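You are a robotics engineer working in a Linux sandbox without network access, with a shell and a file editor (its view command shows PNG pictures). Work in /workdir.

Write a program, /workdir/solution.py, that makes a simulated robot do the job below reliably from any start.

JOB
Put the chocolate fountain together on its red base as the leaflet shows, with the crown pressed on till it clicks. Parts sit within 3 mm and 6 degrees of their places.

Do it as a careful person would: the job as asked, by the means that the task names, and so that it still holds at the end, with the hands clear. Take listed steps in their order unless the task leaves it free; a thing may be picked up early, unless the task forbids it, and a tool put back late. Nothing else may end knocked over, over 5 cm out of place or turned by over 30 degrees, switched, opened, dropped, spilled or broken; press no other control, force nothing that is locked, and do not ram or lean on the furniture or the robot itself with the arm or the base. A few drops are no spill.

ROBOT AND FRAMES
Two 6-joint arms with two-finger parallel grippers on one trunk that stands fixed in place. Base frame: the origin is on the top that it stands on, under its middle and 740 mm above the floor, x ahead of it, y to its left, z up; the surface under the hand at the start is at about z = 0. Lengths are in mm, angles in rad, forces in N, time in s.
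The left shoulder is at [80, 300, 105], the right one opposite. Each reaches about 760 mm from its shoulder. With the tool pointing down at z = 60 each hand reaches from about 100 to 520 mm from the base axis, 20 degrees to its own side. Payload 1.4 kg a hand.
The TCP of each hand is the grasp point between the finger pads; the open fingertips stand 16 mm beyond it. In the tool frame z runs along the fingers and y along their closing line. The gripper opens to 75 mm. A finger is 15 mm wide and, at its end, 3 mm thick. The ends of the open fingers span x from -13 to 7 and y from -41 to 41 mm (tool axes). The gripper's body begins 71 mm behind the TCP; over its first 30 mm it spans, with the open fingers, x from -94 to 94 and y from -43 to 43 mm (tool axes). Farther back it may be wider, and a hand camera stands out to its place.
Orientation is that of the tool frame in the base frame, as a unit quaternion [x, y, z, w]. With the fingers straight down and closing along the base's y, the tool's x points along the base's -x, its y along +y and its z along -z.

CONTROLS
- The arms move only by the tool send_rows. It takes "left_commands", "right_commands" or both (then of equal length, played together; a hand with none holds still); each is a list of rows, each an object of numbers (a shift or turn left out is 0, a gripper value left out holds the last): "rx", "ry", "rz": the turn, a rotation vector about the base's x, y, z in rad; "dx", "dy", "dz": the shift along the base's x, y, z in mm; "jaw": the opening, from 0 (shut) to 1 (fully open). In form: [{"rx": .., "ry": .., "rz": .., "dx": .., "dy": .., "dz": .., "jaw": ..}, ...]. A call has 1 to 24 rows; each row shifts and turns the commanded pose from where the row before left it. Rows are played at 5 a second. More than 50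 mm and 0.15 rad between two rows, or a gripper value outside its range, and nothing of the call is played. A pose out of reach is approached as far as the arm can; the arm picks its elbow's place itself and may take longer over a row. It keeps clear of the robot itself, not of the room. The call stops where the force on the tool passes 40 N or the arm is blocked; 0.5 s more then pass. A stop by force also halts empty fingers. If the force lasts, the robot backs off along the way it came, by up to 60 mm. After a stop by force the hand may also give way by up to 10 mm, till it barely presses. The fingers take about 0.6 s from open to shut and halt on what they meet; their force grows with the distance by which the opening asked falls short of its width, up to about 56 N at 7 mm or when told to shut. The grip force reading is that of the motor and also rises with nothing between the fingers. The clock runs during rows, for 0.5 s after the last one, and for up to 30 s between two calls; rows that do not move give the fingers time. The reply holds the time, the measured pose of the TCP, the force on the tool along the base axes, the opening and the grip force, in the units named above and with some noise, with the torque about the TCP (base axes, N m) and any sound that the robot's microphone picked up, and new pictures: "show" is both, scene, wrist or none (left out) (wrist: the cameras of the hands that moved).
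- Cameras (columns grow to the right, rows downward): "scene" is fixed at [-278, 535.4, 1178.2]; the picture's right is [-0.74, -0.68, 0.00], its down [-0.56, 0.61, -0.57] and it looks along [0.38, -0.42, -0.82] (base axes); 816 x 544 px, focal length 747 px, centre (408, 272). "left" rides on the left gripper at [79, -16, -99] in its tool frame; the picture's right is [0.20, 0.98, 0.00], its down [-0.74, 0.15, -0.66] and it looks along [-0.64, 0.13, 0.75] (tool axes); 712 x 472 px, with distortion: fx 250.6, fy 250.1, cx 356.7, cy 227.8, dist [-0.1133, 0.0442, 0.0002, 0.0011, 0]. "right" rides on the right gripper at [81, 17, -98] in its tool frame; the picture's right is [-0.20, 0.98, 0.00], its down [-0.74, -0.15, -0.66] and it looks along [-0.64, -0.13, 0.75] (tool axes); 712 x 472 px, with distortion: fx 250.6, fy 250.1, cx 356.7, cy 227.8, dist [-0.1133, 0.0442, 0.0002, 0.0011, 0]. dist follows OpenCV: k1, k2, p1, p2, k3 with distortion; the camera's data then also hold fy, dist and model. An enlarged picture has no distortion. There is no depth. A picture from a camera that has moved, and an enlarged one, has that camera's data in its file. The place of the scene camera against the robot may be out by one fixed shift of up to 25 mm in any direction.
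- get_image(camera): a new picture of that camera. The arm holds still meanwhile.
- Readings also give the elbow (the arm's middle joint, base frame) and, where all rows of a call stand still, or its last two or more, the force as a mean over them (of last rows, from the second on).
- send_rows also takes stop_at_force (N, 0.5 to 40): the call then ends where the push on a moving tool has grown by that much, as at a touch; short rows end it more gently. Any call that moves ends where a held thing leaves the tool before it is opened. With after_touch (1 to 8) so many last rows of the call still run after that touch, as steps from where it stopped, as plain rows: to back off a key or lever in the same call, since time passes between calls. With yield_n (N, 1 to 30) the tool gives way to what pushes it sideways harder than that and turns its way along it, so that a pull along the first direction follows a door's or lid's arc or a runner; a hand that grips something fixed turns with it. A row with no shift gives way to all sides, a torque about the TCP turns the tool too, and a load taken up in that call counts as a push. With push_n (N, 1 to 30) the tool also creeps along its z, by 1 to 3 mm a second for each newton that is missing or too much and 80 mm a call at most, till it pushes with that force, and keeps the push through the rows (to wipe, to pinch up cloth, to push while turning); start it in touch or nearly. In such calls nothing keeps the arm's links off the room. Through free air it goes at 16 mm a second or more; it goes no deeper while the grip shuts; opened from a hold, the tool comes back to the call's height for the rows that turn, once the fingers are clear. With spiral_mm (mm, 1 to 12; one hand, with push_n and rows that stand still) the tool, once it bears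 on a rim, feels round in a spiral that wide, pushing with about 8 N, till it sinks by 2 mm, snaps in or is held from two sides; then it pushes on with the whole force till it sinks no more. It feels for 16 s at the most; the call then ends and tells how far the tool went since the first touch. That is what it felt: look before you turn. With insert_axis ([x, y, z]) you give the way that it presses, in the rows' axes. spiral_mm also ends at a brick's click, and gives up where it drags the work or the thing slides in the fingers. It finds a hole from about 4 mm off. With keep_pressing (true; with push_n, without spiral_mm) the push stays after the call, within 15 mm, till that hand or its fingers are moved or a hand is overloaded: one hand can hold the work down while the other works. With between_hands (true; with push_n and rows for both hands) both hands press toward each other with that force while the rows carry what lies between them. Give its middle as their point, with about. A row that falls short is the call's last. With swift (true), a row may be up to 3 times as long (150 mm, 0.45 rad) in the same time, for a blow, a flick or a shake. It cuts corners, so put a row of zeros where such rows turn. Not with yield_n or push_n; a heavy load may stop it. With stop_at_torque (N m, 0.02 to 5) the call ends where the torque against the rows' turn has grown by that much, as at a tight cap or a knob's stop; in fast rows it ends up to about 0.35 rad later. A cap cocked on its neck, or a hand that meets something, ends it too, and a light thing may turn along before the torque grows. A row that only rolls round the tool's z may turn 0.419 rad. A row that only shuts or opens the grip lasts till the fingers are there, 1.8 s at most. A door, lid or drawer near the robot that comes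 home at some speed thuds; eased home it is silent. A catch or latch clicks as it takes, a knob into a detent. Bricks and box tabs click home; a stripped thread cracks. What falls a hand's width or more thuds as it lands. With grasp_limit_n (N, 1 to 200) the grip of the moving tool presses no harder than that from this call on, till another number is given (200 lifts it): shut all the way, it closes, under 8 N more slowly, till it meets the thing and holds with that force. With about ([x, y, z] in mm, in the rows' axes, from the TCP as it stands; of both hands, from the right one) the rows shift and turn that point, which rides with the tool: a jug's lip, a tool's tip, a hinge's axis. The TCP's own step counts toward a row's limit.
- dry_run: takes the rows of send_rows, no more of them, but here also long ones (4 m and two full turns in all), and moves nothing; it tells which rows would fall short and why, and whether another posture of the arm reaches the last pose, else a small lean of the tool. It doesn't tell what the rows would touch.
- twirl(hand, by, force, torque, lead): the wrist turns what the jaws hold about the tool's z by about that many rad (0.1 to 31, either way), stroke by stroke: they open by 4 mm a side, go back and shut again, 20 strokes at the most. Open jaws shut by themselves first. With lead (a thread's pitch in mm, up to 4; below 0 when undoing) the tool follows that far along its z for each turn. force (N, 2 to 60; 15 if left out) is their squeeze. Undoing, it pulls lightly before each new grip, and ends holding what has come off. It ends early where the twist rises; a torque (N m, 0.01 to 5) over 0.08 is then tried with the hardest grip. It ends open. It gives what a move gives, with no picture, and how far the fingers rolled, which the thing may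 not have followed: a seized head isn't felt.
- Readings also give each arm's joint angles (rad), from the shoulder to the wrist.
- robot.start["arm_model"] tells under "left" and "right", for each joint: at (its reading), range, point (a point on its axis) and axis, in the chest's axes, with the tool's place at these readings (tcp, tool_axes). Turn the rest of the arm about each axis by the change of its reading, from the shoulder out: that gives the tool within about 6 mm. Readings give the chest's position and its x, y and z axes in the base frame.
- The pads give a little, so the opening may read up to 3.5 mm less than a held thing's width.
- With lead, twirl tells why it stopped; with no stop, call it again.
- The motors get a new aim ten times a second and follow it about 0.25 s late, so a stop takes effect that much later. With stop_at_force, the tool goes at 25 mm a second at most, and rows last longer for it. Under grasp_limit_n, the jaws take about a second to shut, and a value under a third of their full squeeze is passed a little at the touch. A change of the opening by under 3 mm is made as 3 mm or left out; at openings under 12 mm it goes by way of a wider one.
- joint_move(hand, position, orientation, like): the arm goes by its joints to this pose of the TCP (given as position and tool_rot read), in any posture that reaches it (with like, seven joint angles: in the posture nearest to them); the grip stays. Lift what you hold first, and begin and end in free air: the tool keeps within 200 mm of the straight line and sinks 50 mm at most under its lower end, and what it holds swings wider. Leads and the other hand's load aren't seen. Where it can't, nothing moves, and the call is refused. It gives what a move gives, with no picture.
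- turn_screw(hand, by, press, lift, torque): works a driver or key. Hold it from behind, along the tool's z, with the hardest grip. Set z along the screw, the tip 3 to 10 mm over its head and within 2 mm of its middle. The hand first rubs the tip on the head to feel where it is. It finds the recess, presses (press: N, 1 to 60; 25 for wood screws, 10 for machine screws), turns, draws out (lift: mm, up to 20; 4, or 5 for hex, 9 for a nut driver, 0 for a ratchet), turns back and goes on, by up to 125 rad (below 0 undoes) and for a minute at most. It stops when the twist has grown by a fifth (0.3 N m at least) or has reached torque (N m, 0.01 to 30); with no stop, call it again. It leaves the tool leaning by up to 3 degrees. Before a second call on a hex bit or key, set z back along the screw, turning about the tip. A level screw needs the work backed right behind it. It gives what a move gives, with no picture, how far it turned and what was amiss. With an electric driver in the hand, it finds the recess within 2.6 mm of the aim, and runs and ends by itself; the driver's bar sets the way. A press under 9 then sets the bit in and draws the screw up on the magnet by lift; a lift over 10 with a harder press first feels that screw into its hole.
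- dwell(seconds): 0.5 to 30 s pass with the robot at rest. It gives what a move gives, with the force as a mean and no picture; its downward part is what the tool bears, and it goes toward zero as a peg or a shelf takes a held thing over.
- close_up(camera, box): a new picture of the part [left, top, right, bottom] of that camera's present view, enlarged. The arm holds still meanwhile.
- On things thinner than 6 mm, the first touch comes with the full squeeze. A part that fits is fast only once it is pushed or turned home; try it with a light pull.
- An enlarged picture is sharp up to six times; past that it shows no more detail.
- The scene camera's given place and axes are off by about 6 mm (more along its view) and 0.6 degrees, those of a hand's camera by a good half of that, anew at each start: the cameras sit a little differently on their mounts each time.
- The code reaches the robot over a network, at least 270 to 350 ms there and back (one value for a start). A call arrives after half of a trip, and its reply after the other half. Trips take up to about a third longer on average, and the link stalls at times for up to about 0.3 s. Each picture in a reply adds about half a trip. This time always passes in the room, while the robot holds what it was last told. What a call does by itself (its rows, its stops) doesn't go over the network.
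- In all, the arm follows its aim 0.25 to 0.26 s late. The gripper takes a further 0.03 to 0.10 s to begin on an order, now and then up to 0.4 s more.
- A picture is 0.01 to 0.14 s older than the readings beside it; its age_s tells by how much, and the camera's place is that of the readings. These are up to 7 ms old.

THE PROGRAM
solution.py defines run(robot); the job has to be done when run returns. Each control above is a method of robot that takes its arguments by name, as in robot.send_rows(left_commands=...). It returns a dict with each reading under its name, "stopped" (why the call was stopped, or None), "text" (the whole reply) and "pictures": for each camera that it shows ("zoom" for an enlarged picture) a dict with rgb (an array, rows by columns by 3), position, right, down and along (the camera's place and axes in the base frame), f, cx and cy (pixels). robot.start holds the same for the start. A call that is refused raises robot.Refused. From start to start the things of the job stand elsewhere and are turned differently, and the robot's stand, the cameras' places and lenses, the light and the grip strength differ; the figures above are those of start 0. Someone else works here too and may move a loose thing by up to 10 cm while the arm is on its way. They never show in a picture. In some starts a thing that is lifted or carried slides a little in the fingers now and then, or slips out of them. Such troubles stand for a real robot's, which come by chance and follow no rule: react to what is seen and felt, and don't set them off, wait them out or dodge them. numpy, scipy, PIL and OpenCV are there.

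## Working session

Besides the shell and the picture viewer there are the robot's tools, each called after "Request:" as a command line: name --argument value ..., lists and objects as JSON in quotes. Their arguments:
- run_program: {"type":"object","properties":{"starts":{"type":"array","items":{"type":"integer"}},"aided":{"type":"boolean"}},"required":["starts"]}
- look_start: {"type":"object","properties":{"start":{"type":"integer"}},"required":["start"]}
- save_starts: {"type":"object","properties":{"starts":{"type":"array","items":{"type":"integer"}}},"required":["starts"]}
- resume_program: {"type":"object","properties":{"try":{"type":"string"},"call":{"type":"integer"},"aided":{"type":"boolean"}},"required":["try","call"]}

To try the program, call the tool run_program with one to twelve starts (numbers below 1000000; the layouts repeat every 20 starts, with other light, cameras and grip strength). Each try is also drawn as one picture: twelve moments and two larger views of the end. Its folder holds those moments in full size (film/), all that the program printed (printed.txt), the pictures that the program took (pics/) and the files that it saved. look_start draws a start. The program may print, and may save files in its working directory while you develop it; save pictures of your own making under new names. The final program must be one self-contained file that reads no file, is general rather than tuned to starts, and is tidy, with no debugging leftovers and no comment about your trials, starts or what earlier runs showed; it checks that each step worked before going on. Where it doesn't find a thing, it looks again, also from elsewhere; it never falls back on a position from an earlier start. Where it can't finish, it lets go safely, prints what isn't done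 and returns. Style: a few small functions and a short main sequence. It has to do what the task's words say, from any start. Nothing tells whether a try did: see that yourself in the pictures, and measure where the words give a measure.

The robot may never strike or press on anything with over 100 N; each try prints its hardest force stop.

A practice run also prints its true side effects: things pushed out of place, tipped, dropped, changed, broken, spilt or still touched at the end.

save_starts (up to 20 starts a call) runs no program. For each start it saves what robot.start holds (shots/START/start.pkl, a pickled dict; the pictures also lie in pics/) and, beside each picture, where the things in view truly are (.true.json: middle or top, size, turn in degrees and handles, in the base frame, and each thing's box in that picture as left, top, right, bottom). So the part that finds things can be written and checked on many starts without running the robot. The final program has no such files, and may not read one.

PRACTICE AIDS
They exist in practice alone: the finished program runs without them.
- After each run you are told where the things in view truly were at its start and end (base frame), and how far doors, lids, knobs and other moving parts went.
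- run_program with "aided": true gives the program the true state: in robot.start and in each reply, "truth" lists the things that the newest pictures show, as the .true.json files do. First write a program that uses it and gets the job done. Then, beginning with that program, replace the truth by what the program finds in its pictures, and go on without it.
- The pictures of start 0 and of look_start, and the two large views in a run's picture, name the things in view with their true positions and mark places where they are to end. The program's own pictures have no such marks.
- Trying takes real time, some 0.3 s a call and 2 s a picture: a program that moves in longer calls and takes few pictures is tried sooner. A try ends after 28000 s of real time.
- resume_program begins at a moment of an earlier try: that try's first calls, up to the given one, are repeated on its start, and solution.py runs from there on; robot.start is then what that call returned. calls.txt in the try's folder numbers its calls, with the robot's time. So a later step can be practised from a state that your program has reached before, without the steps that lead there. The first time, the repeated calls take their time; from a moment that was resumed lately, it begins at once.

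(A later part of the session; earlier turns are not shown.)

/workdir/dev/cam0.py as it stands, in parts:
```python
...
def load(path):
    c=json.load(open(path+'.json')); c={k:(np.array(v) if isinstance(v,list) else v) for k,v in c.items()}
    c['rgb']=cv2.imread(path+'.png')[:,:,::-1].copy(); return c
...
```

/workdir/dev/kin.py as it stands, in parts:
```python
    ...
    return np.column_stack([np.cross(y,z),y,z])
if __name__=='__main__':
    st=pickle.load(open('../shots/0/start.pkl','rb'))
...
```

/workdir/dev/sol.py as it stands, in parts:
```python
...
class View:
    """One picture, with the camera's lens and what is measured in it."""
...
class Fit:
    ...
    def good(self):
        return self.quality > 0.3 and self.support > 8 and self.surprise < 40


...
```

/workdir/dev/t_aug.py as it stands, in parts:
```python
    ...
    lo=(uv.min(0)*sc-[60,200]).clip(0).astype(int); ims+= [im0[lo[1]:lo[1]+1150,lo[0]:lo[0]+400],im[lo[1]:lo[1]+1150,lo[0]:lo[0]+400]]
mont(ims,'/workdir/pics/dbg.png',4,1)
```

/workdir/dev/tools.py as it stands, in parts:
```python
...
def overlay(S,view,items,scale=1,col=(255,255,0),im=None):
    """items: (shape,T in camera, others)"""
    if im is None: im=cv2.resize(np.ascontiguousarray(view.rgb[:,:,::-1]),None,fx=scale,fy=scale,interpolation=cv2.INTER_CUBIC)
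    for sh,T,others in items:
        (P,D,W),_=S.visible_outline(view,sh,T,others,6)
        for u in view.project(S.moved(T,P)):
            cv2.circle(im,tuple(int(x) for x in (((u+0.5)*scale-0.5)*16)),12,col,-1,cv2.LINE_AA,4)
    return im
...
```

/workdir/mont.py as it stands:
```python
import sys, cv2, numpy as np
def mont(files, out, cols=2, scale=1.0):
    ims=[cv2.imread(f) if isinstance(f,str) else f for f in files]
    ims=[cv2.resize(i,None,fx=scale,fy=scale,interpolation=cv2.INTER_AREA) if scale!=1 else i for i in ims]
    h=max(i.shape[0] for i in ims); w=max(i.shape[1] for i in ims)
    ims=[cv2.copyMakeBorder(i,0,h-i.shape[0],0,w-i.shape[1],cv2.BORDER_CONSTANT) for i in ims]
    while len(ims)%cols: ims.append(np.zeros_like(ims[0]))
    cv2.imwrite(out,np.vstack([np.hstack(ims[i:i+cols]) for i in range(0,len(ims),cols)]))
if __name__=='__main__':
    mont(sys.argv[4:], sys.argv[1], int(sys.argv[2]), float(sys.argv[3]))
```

```bash
cd /workdir/runs/009_start8; cut -c1-200 log.txt | grep -v "     step" | head -230 | tail -215 | cut -c1-170
```

```text
[9]     fit p3 l first sleeve q0.20 n8 t0.24 s2 sh1.00 BAD d [ 19.  -16.3 -11.2   0.8   1.1   0.1] sd [37.8 35.  23.3] at [520.4  56.6  -6.2]
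[9]     fit p3 l first sleeve q0.18 n7 t0.41 s8 sh1.00 BAD d [ 39.9 -35.2 -26.    1.5   2.7   0.4] sd [37.5 34.7 21.7] at [515.7  56.1 -21. ]
[9]     fit p3 l first sleeve q0.30 n14 t0.00 s11 sh1.00 ok d [113.6 -13.4  42.8  -1.5  -7.3   0.3] sd [35.8 35.2 20. ] at [592.2 282.7  47.8]
[9]     fit p3 l middle tier q0.30 n25 t0.74 s14 sh1.00 ok d [ 22.1  19.7 -38.6   1.    7.7  -1.4] sd [36.4 33.9 15.3] at [355.9 507.9 -33.6]
[9]     fit p3 l middle tier q0.14 n12 t1.00 s0 sh1.00 BAD d [-3.9 -1.5 -2.7 -0.6  0.7  0.1] sd [35.8 35.3 20.2] at [478.3 275.6   2.3]
[9]     fit p3 l middle tier q0.18 n13 t0.90 s2 sh1.00 BAD d [ 4.3 -8.1 -4.1 -2.3  2.6  0.8] sd [37.8 35.  23.3] at [504.6  62.4   0.9]
[9]     fit p3 l middle tier q0.23 n20 t0.73 s28 sh1.00 BAD d [134.2   0.7 -24.4  -7.5  -3.7  -2.8] sd [36.4 33.2 11.1] at [351.4 489.7 -19.4]
[9]     fit p3 l large tier q0.28 n38 t0.87 s3 sh1.00 BAD d [ 13.4   2.1 -15.6   0.8   1.9  -0.1] sd [35.7 33.4 11.2] at [307.9 321.2 -10.6]
[9]     fit p3 l large tier q0.26 n26 t0.43 s4 sh1.00 BAD d [ 15.   12.8 -16.4   0.5   4.   -0.5] sd [36.3 33.8 14.6] at [339.6 487.7 -11.4]
[9]     fit p3 l large tier q0.11 n11 t0.89 s0 sh1.00 BAD d [-8.2  0.2  3.1 -1.1 -0.2  0.2] sd [35.8 35.2 20. ] at [469.8 277.2   8.1]
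[9]     fit p3 l large tier q0.22 n24 t0.46 s15 sh1.00 BAD d [120.4   0.8  -8.7  -1.4  -1.7  -2.3] sd [36.4 33.2 11. ] at [338.3 483.   -3.7]
[9]     fit p3 l tower q0.20 n27 t0.95 s0 sh1.00 BAD d [ 7.5  2.5 -5.6  0.4  0.6  0. ] sd [35.7 34.3 16.1] at [408.2 310.4  -0.6]
[9]     fit p3 l tower q0.20 n28 t0.95 s3 sh1.00 BAD d [12.4 54.4 -6.   0.5  0.6  1.4] sd [35.8 34.2 16.4] at [408.  310.4  -1. ]
[9]     fit p3 l tower q0.16 n20 t1.00 s2 sh1.00 BAD d [  9.   -2.4 -10.9  -1.8   1.    0.5] sd [35.7 34.8 18.1] at [450.3 309.3  -5.9]
[9]     fit p3 l tower q0.22 n31 t0.91 s20 sh1.00 BAD d [-38.6 105.2  31.    0.1  -3.6   2.2] sd [36.2 35.2 20.8] at [431.5 307.7  36. ]
[9]     fit p3 l auger q0.25 n15 t0.97 s2 sh1.00 BAD d [ 41.1   0.7  19.6   0.7  -3.1 -13.3] sd [35.7 35.4 20.1] at [519.6 338.2  24.6]
[9]     fit p3 l auger q0.20 n13 t0.82 s0 sh1.00 BAD d [ 6.7  0.2 -1.6 -0.4  0.4  7.1] sd [35.8 35.1 19.8] at [480.5 276.6   3.4]
[9]     fit p3 l auger q0.20 n14 t0.84 s1 sh1.00 BAD d [22.2  1.3  6.   0.9 -1.3 -7.1] sd [35.7 34.6 17.2] at [445.2 328.9  11. ]
[9]     fit p3 l auger q0.19 n13 t0.88 s2 sh1.00 BAD d [ 38.7 -15.3  -0.4  -0.5  -0.4   6. ] sd [35.7 34.7 17.9] at [478.6 276.7   4.6]
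[9]     fit p3 l basin q0.60 n169 t0.93 s3 sh1.00 ok d [-0.  -1.8 -5.  -2.8  2.9  0.2] sd [35.7 33.5 11.6] at [304.1 322.2   0. ]
[9]     fit p3 l basin q0.15 n31 t0.96 s1 sh0.90 BAD d [-4.2 22.4  5.7  0.2 -0.5  0.6] sd [35.9 35.3 20.7] at [482.6 271.4  10.7]
[9]     fit p3 l basin q0.16 n31 t0.95 s9 sh1.00 BAD d [ 12.6 -89.5  -0.5  -4.3   2.5  -1. ] sd [37.2 35.1 22.5] at [523.2  25.7   4.5]
[9]     fit p3 l basin q0.14 n24 t0.89 s1 sh0.79 BAD d [ -5.9 -34.1   8.2  -1.   -1.3  -1.1] sd [36.4 35.3 21.6] at [496.9 147.   13.2]
[9]     fit p3 l base q0.59 n83 t0.12 s3 sh0.73 ok d [-7.1  1.6  5.1 -2.8  3.   0.5] sd [37.2 33.4 14.6] at [292.   89.1   5.1]
[9]     fit p3 l base q0.17 n22 t0.04 s1 sh1.00 BAD d [-4.2 -1.1  5.7  0.8 -1.9 -0.7] sd [38.7 34.9 24. ] at [486.3  17.6   5.7]
[9]     fit p3 l base q0.14 n15 t0.05 s2 sh1.00 BAD d [20.9 -0.2 -7.7 -2.9 -2.2  0.3] sd [39.7 35.2 24.1] at [423.  712.5  -7.7]
[9]     fit p3 l base q0.10 n6 t0.05 s1 sh0.49 BAD d [ 15.7 -12.4  17.3   1.2  -2.1  -0.7] sd [37.  36.3 23.6] at [513.7 541.1  17.3]
[10]     fit p4 l basin q0.52 n265 t0.78 s3 sh1.00 ok d [ 0.7  0.6 -5.1 -2.8  2.9  0.2] sd [35.7 33.5 11.6] at [304.7 322.9  -0.1]
[10]     fit p4 l basin q0.52 n265 t0.78 s3 sh1.00 ok d [ 0.   0.  -5.1 -2.8  2.9  0.2] sd [35.7 33.5 11.6] at [304.7 322.9  -0.1]
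[11]     fit p5 l base q0.60 n229 t0.12 s7 sh0.81 ok d [19.8 17.7 -2.3  0.1 -0.3  0.9] sd [20.5 17.2  1.2] at [308.4 110.   -2.3]
[11]     fit p5 l base q0.60 n228 t0.12 s6 sh0.81 ok d [ 0.  -0.  -2.3  0.1 -0.3 -1. ] sd [20.2 17.3  1.1] at [308.4 110.   -2.3]
[12]     fit p6 l large tier q0.42 n170 t0.37 s5 sh1.00 ok d [17.4 21.2 -1.1 -0.1  0.1 -0.2] sd [18.8 17.6  0.9] at [353.4 510.2   3.9]
[12]     fit p6 l middle tier q0.42 n162 t0.63 s5 sh1.00 ok d [17.5 21.2 -1.2 -0.1  0.1 -0.2] sd [18.8 17.6  0.9] at [353.4 510.2   3.8]
[12]     fit p6 l small tier q0.70 n269 t0.61 s6 sh1.00 ok d [17.9 21.4 -1.5 -0.1 -0.  -0.3] sd [18.8 17.6  0.9] at [353.7 510.5   3.5]
[12]     fit p6 l small tier q0.70 n269 t0.61 s3 sh1.00 ok d [ 0.   0.  -1.5 -0.1 -0.  -0.3] sd [19.1 17.8  1. ] at [353.8 510.5   3.5]
[13]     fit p7 l crown q0.62 n327 t0.81 s3 sh1.00 ok d [15.  18.2 -0.6 -0.  -0.  -0.5] sd [17.4 16.1  0.7] at [238.9 495.1   4.4]
[13]     fit p7 l crown q0.62 n325 t0.81 s1 sh1.00 ok d [ 0.   0.  -0.6 -0.  -0.  -0.1] sd [17.6 16.1  0.8] at [238.9 495.1   4.4]
[14]   travelled left [190.6 169.2 220. ] miss [1.9 0.5 0.8]
[15]     fit p8 l base q0.50 n102 t0.19 s7 sh1.00 ok d [-10.8  -1.3  -1.9   0.1   0.3   3.3] sd [4.6 4.7 1.3] at [302.5 116.5  -2.1]
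[15]     fit p8 l basin q0.60 n94 t0.82 s1 sh0.60 ok d [-0.3  0.1  0.8  0.   0.   0.1] sd [1.5 1.2 0.9] at [319.8 341.4   6.2]
[15]     fit p8 l first sleeve q0.35 n5 t1.00 s2 sh0.39 BAD d [  6.2 -19.8   0.3  -0.   -0.   -0.4] sd [13.4 14.5  1.6] at [ 386.4 -205.     5.3]
[15]     fit p8 l first sleeve q0.20 n6 t0.00 s0 sh0.63 BAD d [ 1.9  1.   0.1 -0.  -0.   0. ] sd [13.4 13.7  1.2] at [274.3 -91.    5.1]
[15]     fit p8 l first sleeve q0.31 n5 t1.00 s12 sh0.39 BAD d [ 35.6 -26.4   1.1  -0.   -0.   -0.1] sd [13.4 14.3  1.5] at [ 385.4 -203.2    6.1]
[15]     fit p8 l first sleeve q0.19 n7 t0.00 s0 sh1.00 BAD d [-2.5 -2.  -0.1 -0.   0.  -0.1] sd [13.8 14.1  1.6] at [ 269.4 -233.3    4.9]
[15]     fit p8 l middle tier q0.35 n19 t0.89 s0 sh0.71 ok d [ 0.2 -2.4  0.3 -0.  -0.  -0. ] sd [13.4 13.7  1.2] at [270.8 -92.5   5.3]
[15]     fit p8 l middle tier q0.25 n12 t1.00 s1 sh0.84 BAD d [-2.  -6.3  1.2 -0.1 -0.1 -0.1] sd [13.8 14.2  1.7] at [ 269.9 -248.7    6.2]
[15]     fit p8 l middle tier q0.25 n12 t1.00 s8 sh0.84 BAD d [  7.1 -34.6   1.8  -0.1  -0.1  -0.5] sd [13.7 14.1  1.6] at [ 269.5 -246.8    6.8]
[15]     fit p8 l middle tier q0.36 n20 t0.89 s19 sh0.71 ok d [ 54.1 -17.8   0.6  -0.   -0.    0.4] sd [13.3 13.5  1.1] at [270.6 -92.    5.6]
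[15]     fit p8 l large tier q0.30 n13 t1.00 s0 sh0.67 BAD d [ 2.5  2.   0.5 -0.  -0.   0.1] sd [13.8 14.2  1.7] at [ 278.7 -245.2    5.5]
[15]     fit p8 l large tier q0.10 n6 t0.52 s0 sh0.69 BAD d [ 2.5  2.1 -0.2  0.   0.   0.1] sd [13.4 13.7  1.2] at [280.6 -92.4   4.8]
[15]     fit p8 l large tier q0.30 n13 t1.00 s5 sh0.67 BAD d [  1.9 -30.6   1.1  -0.1  -0.   -0.5] sd [13.7 14.2  1.6] at [ 278.7 -244.8    6.1]
[15]     fit p8 l large tier q0.10 n8 t0.99 s1 sh1.00 BAD d [10.5  7.7 -0.1 -0.   0.  -0. ] sd [13.2 13.4  1.1] at [509.6 288.8   4.9]
[15]     fit p8 l tower q0.52 n54 t1.00 s1 sh1.00 ok d [-3.2  0.6  0.5 -0.1 -0.  -0. ] sd [13.1 14.   1.2] at [385.5 -50.7   5.5]
[15]     fit p8 l tower q0.53 n54 t1.00 s11 sh1.00 ok d [-42.6   3.7   0.3  -0.1   0.   -0.3] sd [13.1 14.2  1.4] at [385.8 -51.1   5.3]
[15]     fit p8 l tower q0.52 n54 t1.00 s6 sh1.00 ok d [28.1 -3.3  0.6 -0.1 -0.   0.1] sd [13.1 13.8  1.2] at [385.2 -50.4   5.6]
[15]     fit p8 l tower q0.23 n19 t1.00 s0 sh1.00 BAD d [ 6.5  4.5  0.3 -0.  -0.   0.2] sd [13.2 14.6  1.6] at [ 470.3 -131.8    5.3]
[15]     fit p8 l auger q0.28 n15 t0.98 s3 sh1.00 BAD d [ 0.8 -0.7 -0.4 -0.   0.  42.1] sd [13.3 14.2  1.4] at [ 387.6 -127.9    4.6]
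[15]     fit p8 l auger q0.32 n16 t0.95 s13 sh1.00 ok d [-34.6   8.7  -1.6  -0.    0.1  50.5] sd [13.3 14.5  1.6] at [ 389.7 -130.5    3.4]
[15]     fit p8 l auger q0.27 n14 t0.95 s13 sh1.00 BAD d [ 33.1  -4.8   1.5  -0.1  -0.  -55.5] sd [13.2 14.1  1.3] at [ 387.7 -128.2    6.5]
[15]     fit p8 l auger q0.10 n6 t0.89 s2 sh1.00 BAD d [16.4  0.4  0.2  0.   0.   7.3] sd [13.  13.6  1. ] at [489.2 187.2   5.2]
[16]     fit p9 l tower q0.71 n276 t1.00 s1 sh1.00 ok d [ 2.   0.4  0.1 -0.2 -0.1 -0. ] sd [13.1 14.   1.2] at [387.7 -52.    5.1]
[16]     fit p9 l tower q0.71 n275 t1.00 s1 sh1.00 ok d [-0.  -0.   0.1 -0.2 -0.1 -0.1] sd [13.1 14.   1.3] at [387.7 -52.    5.1]
[17]     fit p10 l large tier q0.34 n88 t0.78 s0 sh0.71 ok d [ 1.1  1.6 -0.1  0.   0.   0. ] sd [13.1 13.3  1. ] at [272.5 -91.5   4.9]
[17]     fit p10 l middle tier q0.68 n168 t0.82 s0 sh0.69 ok d [ 0.8  1.7  0.1 -0.1  0.   0. ] sd [13.1 13.3  1. ] at [272.3 -91.3   5.1]
[17]     fit p10 l middle tier q0.68 n168 t0.82 s0 sh0.69 ok d [-0.   0.   0.1 -0.1  0.  -0. ] sd [13.1 13.3  1. ] at [272.3 -91.3   5.1]
[18]     fit p11 l auger q0.46 n108 t0.85 s1 sh1.00 ok d [-0.3  1.8 -0.4 -0.1 -0.  20.3] sd [12.9 13.4  1.2] at [ 390.6 -128.9    4.6]
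[18]     fit p11 l auger q0.46 n110 t0.84 s0 sh1.00 ok d [-0.1  0.  -0.3 -0.1 -0.   1.5] sd [12.9 13.4  1.2] at [ 390.5 -128.8    4.7]
[19]   travelled left [240.  426.2 290. ] miss [-2.8 -1.1 -1.8]
[20]   travelled right [ 244.8 -300.   220. ] miss [ 1.7 -0.5  1.7]
[21]     fit p12 r tower q0.48 n58 t1.00 s2 sh1.00 ok d [-22.   -3.8   1.4  -0.3   0.3   1.7] sd [25.9 19.5 18.9] at [366.2 -52.    6.4]
[21]     fit p12 r auger q0.31 n24 t0.99 s1 sh1.00 ok d [-0.7 -0.2 -0.5  0.3 -0.1  0.3] sd [2.6 1.9 1.1] at [ 387.  -130.6    4.5]
[21]     fit p12 r middle tier q0.62 n29 t0.53 s3 sh0.39 ok d [-0.8 -2.   0.   0.2 -0.3  0.5] sd [1.5 2.6 1. ] at [267.8 -94.7   5. ]
[21]     fit p12 r first sleeve q0.48 n32 t1.00 s0 sh1.00 ok d [ 1.9  0.1 -0.4  0.1 -0.1  0. ] sd [15.5 15.3  1. ] at [ 389.3 -279.9    4.6]
[21]     fit p12 r first sleeve q0.46 n29 t1.00 s0 sh1.00 ok d [ 1.2  1.8 -0.5  0.1 -0.1  0. ] sd [15.4 15.3  0.9] at [ 388.3 -206.7    4.5]
[21]     fit p12 r first sleeve q0.30 n24 t0.29 s1 sh1.00 ok d [ 2.6  0.  -0.7  0.1 -0.1  0. ] sd [15.5 15.2  1. ] at [ 275.  -246.6    4.3]
[21]     fit p12 r first sleeve q0.11 n3 t0.66 s4 sh0.60 BAD d [24.6 16.8  0.6  0.1 -0.  -0. ] sd [15.4 15.3  1.7] at [494.9  87.3   5.6]
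[21]     fit p12 r large tier q0.36 n44 t0.57 s1 sh0.82 ok d [ 0.3 -0.7 -0.6 -0.   0.   0. ] sd [15.5 15.2  1. ] at [ 272.7 -246.9    4.4]
[21]     fit p12 r large tier q0.23 n29 t0.00 s0 sh1.00 BAD d [ 1.1 -0.7 -0.4  0.   0.   0. ] sd [15.5 15.3  1. ] at [ 384.3 -279.9    4.6]
[21]     fit p12 r large tier q0.10 n7 t0.77 s0 sh0.81 BAD d [-3.2  0.5 -0.3 -0.   0.   0. ] sd [15.3 15.4  1.3] at [485.1 -69.2   4.7]
[22]     fit p13 r first sleeve q0.67 n203 t1.00 s3 sh1.00 ok d [ 0.6  0.8 -0.5  0.3 -0.4 -0.1] sd [15.5 15.3  1. ] at [ 390.  -279.3    4.5]
[22]     fit p13 r first sleeve q0.66 n203 t1.00 s3 sh1.00 ok d [ 0.   0.  -0.5  0.3 -0.4 -0.1] sd [15.5 15.3  1. ] at [ 390.  -279.3    4.5]
[23]     fit p14 r second sleeve q0.68 n196 t1.00 s1 sh1.00 ok d [-0.2  0.1 -0.1  0.1 -0.2 -0. ] sd [15.1 15.   0.8] at [ 388.1 -206.5    4.9]
[23]     fit p14 r second sleeve q0.68 n197 t1.00 s1 sh1.00 ok d [ 0.   0.  -0.1  0.1 -0.2 -0. ] sd [15.1 15.   0.8] at [ 388.1 -206.5    4.9]
[24]     fit p15 r large tier q0.63 n257 t0.37 s2 sh0.89 ok d [ 0.4 -0.2  0.7  0.1 -0.1 -0. ] sd [15.1 14.8  0.7] at [ 273.  -247.2    5.7]
[24]     fit p15 r large tier q0.62 n256 t0.37 s2 sh0.89 ok d [ 0.  -0.   0.7  0.  -0.1 -0. ] sd [15.1 14.8  0.7] at [ 273.  -247.2    5.7]
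[24] SNAP 1
[24] plan basin left [ 42.  -11.7 -49.5] [318.3 337.8   5.5]
[25]   travelled right [ 240.  -426.2  290. ] miss [-2.2  0.9 -1.8]
[26]   jaws left (62,) -> 62.0 0.1
[27]   travelled left [293.8 342.8 102. ] miss [-1.8 -0.5 -1.4]
[29]     fit p16 l basin q0.41 n202 t0.92 s2 sh1.00 ok d [ 3.1  1.4  0.7 -0.1  0.   0.2] sd [3.5 3.7 3.2] at [321.5 338.9   6.2]
[29]     fit p16 l small tier q0.45 n49 t0.87 s1 sh1.00 ok d [ 1.6 -1.2  0.  -0.  -0.  -0.2] sd [2.  1.7 0.7] at [365.4 501.4   4.9]
[29]     fit p16 l base q0.46 n38 t0.38 s1 sh0.43 ok d [ 0.9 -0.6  0.3 -0.1 -0.1  0.2] sd [1.8 0.9 0.8] at [296.9 104.5   0. ]
[32]     fit p17 l basin q0.36 n181 t0.68 s1 sh0.93 ok d [ 1.3 -0.3 -0.5  0.   0.  -0. ] sd [1.9 1.7 1.1] at [320.9 338.9   4.9]
[32]     fit p17 l small tier q0.59 n19 t0.09 s5 sh0.14 ok d [ 1.3 -0.1  0.9  0.1 -0.1 -0.1] sd [1.  0.8 0.5] at [366.3 502.3   5.9]
[35]     fit p18 l basin q0.40 n93 t0.00 s1 sh1.00 ok d [-0.3 -0.5  0.3 -0.  -0.2 -0. ] sd [1.7 1.6 0.9] at [319.2 338.4   5.5]
[35]     fit p18 l small tier q0.49 n13 t0.22 s0 sh0.19 ok d [ 0.2 -0.  -0.  -0.  -0.  -0. ] sd [1.2 0.8 0.5] at [365.1 502.4   5. ]
[41]   jaws left (0, 200) -> 32.3 53.5
[47]     fit p19 l basin* q0.44 n103 t0.43 s0 sh1.00 ok d [ 0.  -0.5 -0.2 -0.1  0.1  0. ] sd [1.6 1.6 1.4] at [315.1 337.1  41.3]
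[47]     fit p19 l small tier q0.64 n16 t0.00 s1 sh0.12 ok d [-0.7  0.3 -0.5 -0.   0.1  0.1] sd [1.3 0.9 1.3] at [364.3 502.8   4.6]
[47] TAKE basin True 32.3 (array([12.5, -0.1, 18.1]), array([1.3, 0.5]))
[48]   travelled left [263.7 143.  166.1] miss [-5.1  2.  -2.9]
[49]     fit p20 l basin* q0.42 n98 t0.25 s0 sh1.00 ok d [-0.1  0.1 -0.  -0.   0.   0. ] sd [0.5 0.5 1. ] at [261.7 141.  142.1]
[49]     fit p20 l base q0.58 n183 t0.03 s1 sh0.72 ok d [ 0.4 -1.1  0.5 -0.2 -0.2 -0. ] sd [2.9 2.9 2.2] at [295.9 103.8   0.3]
[49]     fit p20 l tower q0.84 n17 t0.86 s1 sh0.11 ok d [-1.6 -2.1 -0.1 -0.   0.  -0.2] sd [1.6 2.3 0.9] at [381.4 -56.6   4.8]
[49]     fit p20 l middle tier q0.47 n75 t0.87 s0 sh1.00 ok d [ 0.8 -0.1 -0.1 -0.  -0.   0.1] sd [1.4 1.1 0.9] at [267.7 -95.3   4.9]
[49]     fit p20 l large tier q0.41 n48 t0.85 s1 sh0.94 ok d [-1.9 -0.9  0.2 -0.1 -0.  -0.1] sd [1.8 1.5 1.2] at [ 270.8 -246.8    5.4]
[49]     fit p20 l auger q0.31 n9 t0.57 s0 sh0.31 ok d [ 0. -0.  0. -0. -0. -0.] sd [1.2 1.2 0.9] at [ 385.1 -132.9    5. ]
[50]     fit p21 l basin* q0.44 n89 t0.27 s1 sh1.00 ok d [ 0.1 -0.  -0.1  0.  -0.  -0. ] sd [0.2 0.2 0.2] at [262.9 141.9 141.5]
[50]     fit p21 l base q0.52 n125 t0.12 s1 sh0.81 ok d [-0.2 -0.2 -0.1 -0.  -0.   0. ] sd [0.5 0.4 0.4] at [297.  105.4  -0.3]
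[50]     fit p21 l middle tier q0.36 n33 t0.93 s0 sh1.00 ok d [-0.  -0.2 -0.3 -0.   0.  -0. ] sd [0.8 0.7 0.7] at [267.5 -94.8   4.7]
[50]     fit p21 l large tier q0.33 n23 t0.85 s1 sh0.93 ok d [-1.  -0.7 -0.4 -0.  -0.  -0. ] sd [1.3 1.2 1.1] at [ 271.1 -247.     4.8]
[50]     fit p21 l auger q0.34 n6 t0.88 s1 sh0.30 BAD d [-0.2 -0.8  0.2  0.  -0.  -0. ] sd [1.1 1.  0.9] at [ 384.6 -133.5    5.2]
[50]   align (135, 1.0) bias [0. 0. 0.]
[57]     fit p22 l base q0.55 n176 t0.00 s1 sh0.65 ok d [ 0.1  0.   0.2 -0.1 -0.   0. ] sd [1.  0.9 0.9] at [297.4 105.4  -0. ]
[57]     fit p22 l basin* q0.37 n56 t0.28 s0 sh0.66 ok d [ 0.   0.  -0.1 -0.1  0.1 -0. ] sd [0.3 0.2 0.3] at [297.9 104.5 135.5]
[57]     fit p22 l tower q0.82 n36 t0.84 s0 sh0.21 ok d [-0.3 -0.1  0.3  0.  -0.  -0. ] sd [1.  0.8 0.7] at [384.  -56.    5.2]
[57]     fit p22 l middle tier q0.44 n74 t0.83 s0 sh0.91 ok d [ 0.3 -0.2  0.  -0.  -0.   0. ] sd [0.7 0.7 0.6] at [268.  -95.1   5. ]
[57]     fit p22 l auger q0.33 n15 t0.82 s0 sh0.43 ok d [ 0.   0.   0.5 -0.  -0.  -0.1] sd [1.  0.9 0.8] at [ 385.4 -132.9    5.4]
[57]     fit p22 l large tier q0.40 n42 t0.81 s0 sh0.73 ok d [-0.2 -0.4  0.1  0.  -0.  -0. ] sd [1.2 1.  0.9] at [ 271.8 -247.2    5.2]
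[57]     fit p22 l second sleeve q0.41 n34 t0.93 s1 sh0.95 ok d [-0.2 -1.2  0.6 -0.  -0.  -0. ] sd [1.1 1.2 0.9] at [ 386.4 -208.     5.5]
[60]     fit p23 l base q0.51 n161 t0.00 s18 sh0.65 ok d [-0.2  1.2 -0.2 -0.1  0.  -0.1] sd [0.4 0.3 0.3] at [298.  106.7  -0.4]
[60]     fit p23 l basin* q0.37 n56 t0.29 s0 sh0.66 ok d [ 0.  -0.  -0.1 -0.   0.1 -0. ] sd [0.3 0.3 0.4] at [297.6 105.7 135.8]
[60]     fit p23 l tower q0.83 n37 t0.84 s5 sh0.21 ok d [-0.3  1.4 -0.2  0.  -0.   0. ] sd [0.8 0.6 0.6] at [385.1 -54.6   4.8]
[60]     fit p23 l middle tier q0.46 n77 t0.84 s4 sh0.92 ok d [ 0.5  0.8 -0.4 -0.   0.   0. ] sd [0.6 0.6 0.5] at [269.1 -94.6   4.5]
[60]     fit p23 l auger q0.37 n17 t0.82 s3 sh0.43 ok d [ 0.1  1.2 -0.2 -0.  -0.   0.3] sd [0.9 0.8 0.7] at [ 386.6 -132.     4.8]
[60]     fit p23 l large tier q0.40 n42 t0.89 s1 sh0.73 ok d [ 0.4  0.4 -0.5  0.  -0.   0. ] sd [1.  1.  0.9] at [ 273.  -247.1    4.7]
[60]     fit p23 l second sleeve q0.39 n33 t0.96 s0 sh1.00 ok d [ 0.3  0.1 -0.2 -0.   0.   0. ] sd [1.  1.  0.9] at [ 387.3 -207.7    4.8]
[64]   aligned h 135.4 off [-0.1  0. ] tilt [0.1 0.1] lag [-2.8  2.8 -3.7  0.6  0.9  0.5] F [-2.5  0.5 -3.6]
[64]   lower (96, 8, True, 8)
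[69]   lowered True h 96.4 off [-0.3  0.2] tilt [-0.1 -0.1] lag [-2.9  3.7 -2.5  0.9  1.6  0.3] F [-0.2  0.6  0.5]
[69]   align (95, 0.4) bias [0. 0. 0.]
[76]     fit p24 l base q0.53 n126 t0.13 s2 sh0.52 ok d [-0.1 -0.4  0.6  0.1 -0.  -0. ] sd [1.  0.5 0.9] at [297.  105.4   0.4]
[76]     fit p24 l basin* q0.36 n54 t0.08 s1 sh0.66 ok d [ 0.  -0.1 -0.2 -0.1  0.1 -0. ] sd [0.3 0.3 0.4] at [297.7 105.3  94.7]
[76]     fit p24 l middle tier q0.49 n72 t0.76 s0 sh0.79 ok d [-0.1 -0.2  0.1 -0.  -0.  -0. ] sd [0.6 0.6 0.5] at [267.8 -94.9   5. ]
[76]     fit p24 l large tier q0.33 n32 t0.85 s0 sh0.66 ok d [-0.3 -0.   0.3 -0.  -0.1 -0. ] sd [1.  0.9 0.9] at [ 272.1 -247.     5.4]
[83]     fit p25 l base q0.52 n124 t0.13 s4 sh0.52 ok d [ 0.1  0.4  0.2  0.   0.1 -0. ] sd [0.3 0.3 0.3] at [297.6 105.9   0.1]
[83]     fit p25 l basin* q0.36 n55 t0.09 s0 sh0.66 ok d [ 0.1 -0.1 -0.1 -0.1  0.1 -0. ] sd [0.3 0.3 0.4] at [297.9 105.3  94.8]
[83]     fit p25 l middle tier q0.48 n71 t0.75 s1 sh0.79 ok d [ 0.4  0.4  0.1 -0.  -0.   0. ] sd [0.5 0.5 0.5] at [268.6 -94.8   5. ]
[83]     fit p25 l large tier q0.35 n34 t0.84 s1 sh0.66 ok d [ 0.2  0.5  0.2 -0.  -0.1  0. ] sd [1.  0.9 0.9] at [ 272.8 -246.9    5.3]
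[90]     fit p26 l base q0.53 n124 t0.14 s2 sh0.52 ok d [-0.1  0.2 -0.3  0.   0.   0. ] sd [0.3 0.2 0.3] at [297.3 105.9  -0.4]
[90]     fit p26 l basin* q0.37 n56 t0.09 s1 sh0.66 ok d [ 0.  -0.2 -0.3 -0.1  0.2 -0. ] sd [0.3 0.3 0.4] at [296.8 105.6  94.2]
[90]     fit p26 l middle tier q0.50 n75 t0.74 s0 sh0.80 ok d [ 0.   0.1 -0.2 -0.  -0.   0. ] sd [0.5 0.5 0.5] at [268.2 -94.8   4.7]
[90]     fit p26 l large tier q0.36 n34 t0.84 s0 sh0.65 ok d [-0.1  0.1  0.  -0.  -0.1  0. ] sd [0.9 0.9 0.9] at [ 272.4 -247.     5.1]
[96]   aligned h 95.2 off [-0.3 -0.8] tilt [-0.2 -0.3] lag [-3.7  3.  -3.   0.8  1.7  0. ] F [-1.1  0.6 -0.9]
[96]   lower (87, 2, True, 6)
[101]   lowered True h 87.7 off [-0.3  0.5] tilt [0.1 0.1] lag [-4.1  2.9 -2.1  1.   1.3 -0.2] F [0.7 1.  4.4]
[101]   lower (78, 3, False, 8)
[105]   lowered True h 78.8 off [-4.2  0.9] tilt [1.5 0.3] lag [-2.1  0.1  4.   0.1  0.2 -0.3] F [-6.4  7.4 16.1]
[105]   lower (70, 7, False, 10)
[107] STOPPED stopped in row 3 (left hand): the force on the tool passed its limit at 47 N (the readings are from after the stop); the commanded pose is now the measured 
[107]   lowered False h 80.5 off [-4.1  0.9] tilt [2.5 0.3] lag [0. 0. 0. 0. 0. 0.] F [-8.1  6.7  8.1]
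[108]   jaws left (62,) -> 62.3 0.0
[110]     fit p27 l basin q0.40 n167 t1.00 s4 sh0.84 ok d [-2.7  0.7 -0.5 -0.   0.5  0.1] sd [1.6 1.  3.5] at [295.8 108.   69.4]
[110]     fit p27 l base q0.48 n20 t0.00 s2 sh0.12 ok d [ 0.8  0.3  1.1 -0.  -0.1  0. ] sd [0.7 0.5 1.2] at [298.2 105.4   1. ]
[110]     fit p27 l middle tier q0.38 n16 t0.91 s4 sh0.42 ok d [ 1.1  0.9  0.1 -0.  -0.   0.1] sd [0.7 0.6 0.7] at [269.6 -94.9   4.9]
[110]     fit p27 l tower q0.73 n29 t1.00 s1 sh0.35 ok d [-0.3 -0.5 -0.3  0.   0.  -0. ] sd [0.8 0.7 0.7] at [383.8 -55.9   4.6]
[110]     fit p27 l large tier q0.33 n23 t0.95 s0 sh0.88 ok d [ 0.   0.1  0.  -0.  -0.   0. ] sd [1.1 1.  1. ] at [ 272.5 -247.1    5.1]
[110]     fit p27 l auger q0.24 n5 t0.92 s0 sh0.36 BAD d [-0.1 -0.3 -0.1  0.  -0.   0. ] sd [0.9 0.8 0.8] at [ 385.5 -132.9    4.9]
[110]     fit p27 l second sleeve q0.29 n9 t0.46 s2 sh0.68 BAD d [-0.4 -1.4  0.4  0.  -0.  -0. ] sd [1.1 1.1 1. ] at [ 385.9 -208.4    5.4]
[111]     fit p28 l basin q0.37 n180 t1.00 s1 sh0.82 ok d [-0.1  0.1  0.2  0.  -0.  -0. ] sd [0.3 0.3 0.3] at [296.6 106.4  70.3]
[111]     fit p28 l base q0.52 n38 t0.00 s3 sh0.15 ok d [ 0.4  0.2  0.4  0.   0.  -0. ] sd [0.4 0.3 0.3] at [297.7 105.6   0.3]
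[111]     fit p28 l tower q0.87 n47 t1.00 s1 sh0.23 ok d [-0.5  0.   0.   0.  -0.   0. ] sd [0.7 0.6 0.6] at [383.9 -55.3   4.9]
[111]     fit p28 l auger q0.42 n19 t0.93 s0 sh0.37 ok d [ 0.4 -0.2 -0.   0.  -0.  -0.2] sd [0.9 0.8 0.8] at [ 385.9 -133.     4.9]
[111]     fit p28 l second sleeve q0.34 n20 t0.47 s1 sh0.68 ok d [ 0.1 -1.1  0.3 -0.   0.  -0. ] sd [1.1 1.  1. ] at [ 386.5 -208.4    5.3]
[111]     fit p28 l large tier q0.32 n8 t0.62 s4 sh0.16 BAD d [-0.1 -1.1  1.4 -0.  -0.1 -0. ] sd [1.  1.  0.9] at [ 271.8 -247.9    6.5]
[111] LETGO basin True rel [ 1.1  0.3 70.1] tilt [-0.2 -0. ] world [296.4 106.4  70.1] [ 0.2 -0.2]
[111] SNAP 2
[111] plan auger left [ 31.   -3.  -49.3] [ 385.9 -132.7    4.9]
[112]   travelled right [ 240.  -426.2  290. ] miss [-2.7  0.3 -1.2]
[113]   jaws left (52,) -> 52.4 0.1
[114]   travelled left [ 303.2 -128.4  106.7] miss [-0.8  1.9 -1.2]
[116]     fit p29 l middle tier q0.56 n114 t0.66 s2 sh0.71 ok d [-0.9 -0.2  2.5 -0.2 -0.4 -0. ] sd [3.  2.8 3.5] at [267.5 -95.1   7.4]
[116]     fit p29 l tower q0.40 n39 t1.00 s1 sh0.56 ok d [ 0.4 -0.6  0.1  0.1  0.  -0.2] sd [0.5 0.7 0.6] at [384.7 -56.1   4.9]
[116]     fit p29 l auger q0.34 n38 t0.94 s1 sh1.00 ok d [ 0.8  0.1 -0.2  0.1  0.  -0.2] sd [1.6 1.6 0.4] at [ 386.7 -132.7    4.7]
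[116]     fit p29 l second sleeve q0.25 n24 t0.93 s2 sh1.00 BAD d [ 0.8 -0.1  0.1 -0.   0.   0.1] sd [0.7 0.7 0.5] at [ 387.8 -207.9    5.2]
[116]     fit p29 l first sleeve q0.26 n21 t0.95 s2 sh1.00 BAD d [ 0.9 -0.4  0.2  0.   0.   0.1] sd [1.1 0.8 0.6] at [ 389.3 -280.9    5.1]
[116]     fit p29 l basin q0.53 n40 t0.22 s1 sh0.46 ok d [ 0.6 -0.   0.1  0.  -0.1 -0.1] sd [0.7 0.5 0.6] at [297.2 106.4  70.1]
[116]     fit p29 l base q0.44 n17 t0.79 s10 sh0.20 ok d [-1.3  0.7 -0.3 -0.1  0.   0.2] sd [0.6 0.4 0.5] at [296.3 106.3  -0.3]
[116]     fit p29 l large tier q0.54 n39 t0.50 s1 sh0.31 ok d [-0.4 -0.3  0.3  0.   0.  -0. ] sd [0.6 0.6 0.4] at [ 272.  -247.4    5.4]
[119]     fit p30 l tower q0.52 n123 t1.00 s1 sh0.50 ok d [ 0.2  0.1  0.7 -0.  -0.   0. ] sd [0.8 0.8 0.7] at [384.8 -55.6   5.6]
[119]     fit p30 l auger q0.43 n101 t0.90 s1 sh0.72 ok d [-0.3  0.5  0.1  0.1 -0.1  1.7] sd [1.7 1.6 0.4] at [ 386.4 -132.3    5. ]
[119]     fit p30 l second sleeve q0.68 n153 t0.95 s1 sh0.84 ok d [ 0.8 -0.1 -0.1 -0.  -0.   0.1] sd [0.7 0.6 0.4] at [ 387.7 -208.     4.9]
[122]     fit p31 l auger q0.44 n103 t0.92 s3 sh0.72 ok d [ 1.7  1.2 -0.5  0.2 -0.   0.9] sd [1.6 1.6 0.7] at [ 387.7 -131.1    4.4]
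[122]     fit p31 l tower q0.56 n126 t1.00 s6 sh0.51 ok d [ 1.2  0.5 -0.1 -0.1 -0.   0.1] sd [0.5 0.5 0.3] at [385.6 -55.1   4.8]
[122]     fit p31 l second sleeve q0.67 n138 t0.92 s4 sh0.83 ok d [ 0.8  0.2 -0.1 -0.   0.   0.1] sd [0.5 0.3 0.3] at [ 387.9 -207.7    4.9]
[129]   jaws left (0, 200) -> 21.6 53.9
[135]     fit p32 l auger* q0.42 n99 t0.83 s0 sh0.69 ok d [ 0.3 -0.3  0.8  0.2  0.   2.3] sd [1.6 1.6 1.4] at [ 385.2 -132.    41.9]
[135]     fit p32 l tower q0.61 n126 t1.00 s3 sh0.45 ok d [ 0.5 -0.2  1.  -0.2 -0.1  0. ] sd [0.7 1.1 0.8] at [384.9 -55.9   5.9]
[135]     fit p32 l second sleeve q0.70 n39 t0.00 s0 sh0.23 ok d [-0.1 -0.  -0.  -0.1  0.  -0. ] sd [0.6 0.3 0.4] at [ 387.2 -208.     4.9]
[135] TAKE auger True 21.6 (array([78.1,  0.3, 55.7]), array([ 0.5, -0.9]))
[137]   travelled left [263.  146.  230.6] miss [-0.8  2.  -6.4]
[138]     fit p33 l basin q0.39 n84 t1.00 s2 sh0.39 ok d [-0.3 -4.3 -2.3 -0.4  0.6 -0.3] sd [3.1 3.6 4. ] at [293.7 103.4  67.7]
[138]     fit p33 l auger* q0.38 n90 t0.96 s0 sh0.69 ok d [ 0.1  0.1  0.   0.  -0.2  0. ] sd [0.6 0.5 1. ] at [268.  145.4 130.6]
[138]     fit p33 l tower q0.56 n85 t1.00 s1 sh0.65 ok d [ 0.3 -1.3 -0.5  0.   0.  -0.2] sd [1.4 2.3 0.9] at [383.8 -56.9   4.5]
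[138]     fit p33 l base q0.42 n12 t0.00 s1 sh0.07 ok d [ 0.2 -0.   0.2 -0.   0.   0. ] sd [0.6 0.5 0.4] at [297.6 105.5   0.2]
[138]     fit p33 l middle tier q0.79 n21 t0.00 s0 sh0.15 ok d [ 0.3  0.2  0.1  0.  -0.   0. ] sd [1.1 0.9 0.7] at [268.6 -94.8   5. ]
[139]     fit p34 l basin q0.38 n91 t1.00 s1 sh0.55 ok d [-0.2 -0.3 -0.2 -0.   0.  -0. ] sd [0.4 0.3 0.3] at [296.5 106.1  69.8]
[139]     fit p34 l auger* q0.32 n50 t0.85 s0 sh0.87 ok d [-0.  -0.  -0.1  0.1  0.   0.5] sd [0.4 0.2 0.2] at [267.8 146.1 130.8]
[139]     fit p34 l tower q0.57 n44 t1.00 s1 sh0.64 ok d [-0.1 -0.5 -0.5  0.1  0.  -0. ] sd [1.  0.8 0.7] at [384.  -56.    4.4]
[139]     fit p34 l base q0.29 n5 t0.00 s0 sh0.06 BAD d [ 0.  0.  0.  0.  0. -0.] sd [0.5 0.4 0.4] at [297.3 105.8  -0. ]
[139]     fit p34 l middle tier q0.41 n15 t0.74 s0 sh0.42 ok d [0.3 0.  0.  0.  0.  0. ] sd [0.9 0.7 0.7] at [268.5 -94.8   4.9]
[139]     fit p34 l base q0.27 n5 t0.00 s0 sh0.07 BAD d [ 0.4  0.2  0.1  0.2  0.  -0. ] sd [10.  10.   1.1] at [297.7 105.8   0. ]
[139] Traceback (most recent call last):
  File "/workdir/dev/harness.py", line 74, in go
    try: (main or S.run)(Spy(robot))
         ~~~~~~~~~~~~~~~^^^^^^^^^^^^
  File "/workdir/dev/sol.py", line 1150, in run
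    assemble(world, job)
    ~~~~~~~~^^^^^^^^^^^^
  File "/workdir/dev/harness.py", line 28, in g
    r=f(*a,**k)
  File "/workdir/dev/sol.py", line 1133, in assemble
    put_on(world, job, arm, dip, give_yaw)
    ~~~~~~^^^^^^^^^^^^^^^^^^^^^^^^^^^^^^^^
```

View /workdir/runs/009_start8/film.png

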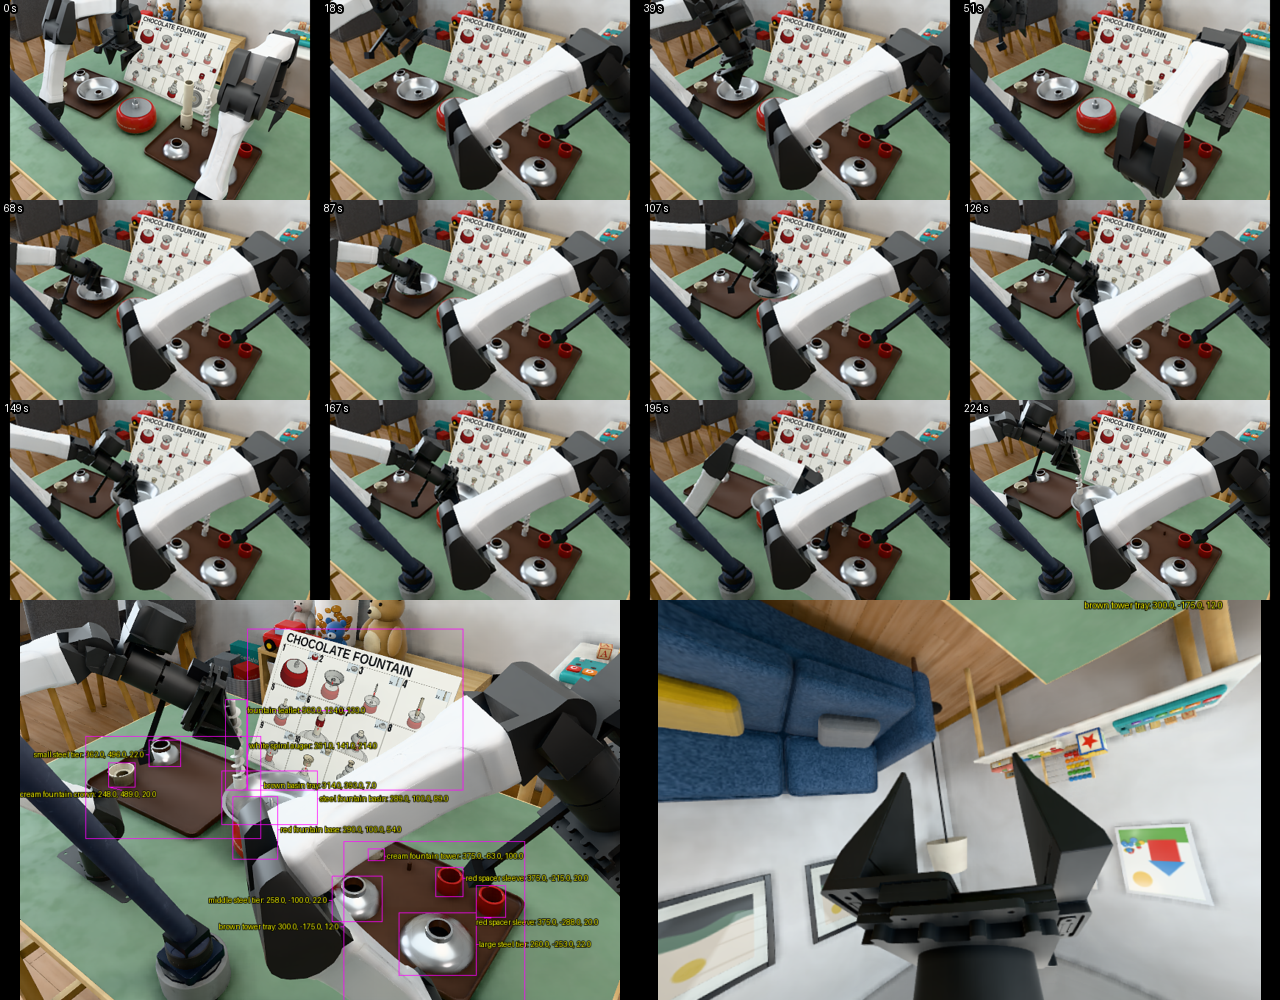

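```bash
cd /workdir/dev; cat > show.py <<'E'
from tools import *
import sol as S, cam0
def recs(run): return pickle.load(open(f'{run}/rec.pkl','rb'))
def picfiles(run): return sorted((f[:-4] for f in glob.glob(f'{run}/pics/*.png') if '/000_' not in f),key=lambda f:int(f.split('/')[-1].split('_')[0]))
def show(run,pics,out='/workdir/pics/dbg.png',cols=3,scale=0.85,only=None):
    R,_=recs(run); files=picfiles(run); ims=[]; off=max([r['pic'] for r in R]+[0])-len(files) if False else 0
    for p in pics:
        v=S.View(cam0.load(files[p-1])); im=np.ascontiguousarray(v.rgb[:,:,::-1]).copy()
        for r in R:
            if r['pic']==p and (not only or only in r['name']):
                f=r['fit']; ok=f and f.quality
                overlay(S,v,[(r['shape'],f.pose if ok else r['T0'],r['others'])],1,(255,255,0) if ok and f.good() else (0,0,255),im)
        cv2.putText(im,str(p),(5,460),0,0.8,(0,255,255),2); ims.append(im)
    mont(ims,out,cols,scale)
if __name__=='__main__':
    a=sys.argv; show(glob.glob('/workdir/runs/'+a[1]+'*')[0],[int(x) for x in a[2].split(',')],cols=int(a[3]) if len(a)>3 else 3,scale=float(a[4]) if len(a)>4 else 0.8)
E
python3 show.py 009 19,22,26,28,32,34; grep "step" ../runs/009_start8/log.txt | tail -11 | cut -c1-150
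```

```text
[97]      step h 93.0 off [0.2 0.9] tilt [-0.2  0.1] lag [-4.5  2.5 -3.6  1.1  1.5 -0.1] F [ 2.7 -0.7  1.7]
[98]      step h 93.1 off [-0.7  0.5] tilt [-0.   0.1] lag [-4.5  1.7 -2.4  1.   1.4 -0.1] F [-0.2  0.6  0.9]
[99]      step h 89.9 off [ 0.5 -1.4] tilt [-0.1  0. ] lag [-3.8  2.9 -2.8  1.   1.5  0.1] F [ 0.9 -0.9  0.6]
[100]      step h 88.7 off [ 0.5 -0.3] tilt [-0.   0.1] lag [-3.8  3.4 -2.7  1.   1.4  0.1] F [ 2.7 -0.7  0. ]
[101]      step h 87.7 off [-0.3  0.5] tilt [0.1 0.1] lag [-4.1  2.9 -2.1  1.   1.3 -0.2] F [0.7 1.  4.4]
[102]      step h 87.1 off [-0.2  0.5] tilt [0.2 0.2] lag [-4.1  3.  -0.3  0.9  1.1 -0.2] F [-3.5  3.7 10.1]
[103]      step h 85.5 off [-1.2  0.5] tilt [0.5 0.2] lag [-3.6  2.4  2.2  0.7  0.9 -0.1] F [-5.8  5.6 11.4]
[104]      step h 82.0 off [-3.3  0.9] tilt [1.3 0.3] lag [-2.7  0.7  3.5  0.2  0.3 -0.3] F [-5.6  6.1 13. ]
[105]      step h 78.8 off [-4.2  0.9] tilt [1.5 0.3] lag [-2.1  0.1  4.   0.1  0.2 -0.3] F [-6.4  7.4 16.1]
[106]      step h 78.0 off [-4.  1.] tilt [1.9 0.3] lag [-2.4  0.3  7.3 -0.2 -0.1 -0.4] F [-14.5  15.2  30.4]
[107]      step h 80.5 off [-4.1  0.9] tilt [2.5 0.3] lag [0. 0. 0. 0. 0. 0.] F [-8.1  6.7  8.1]
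```

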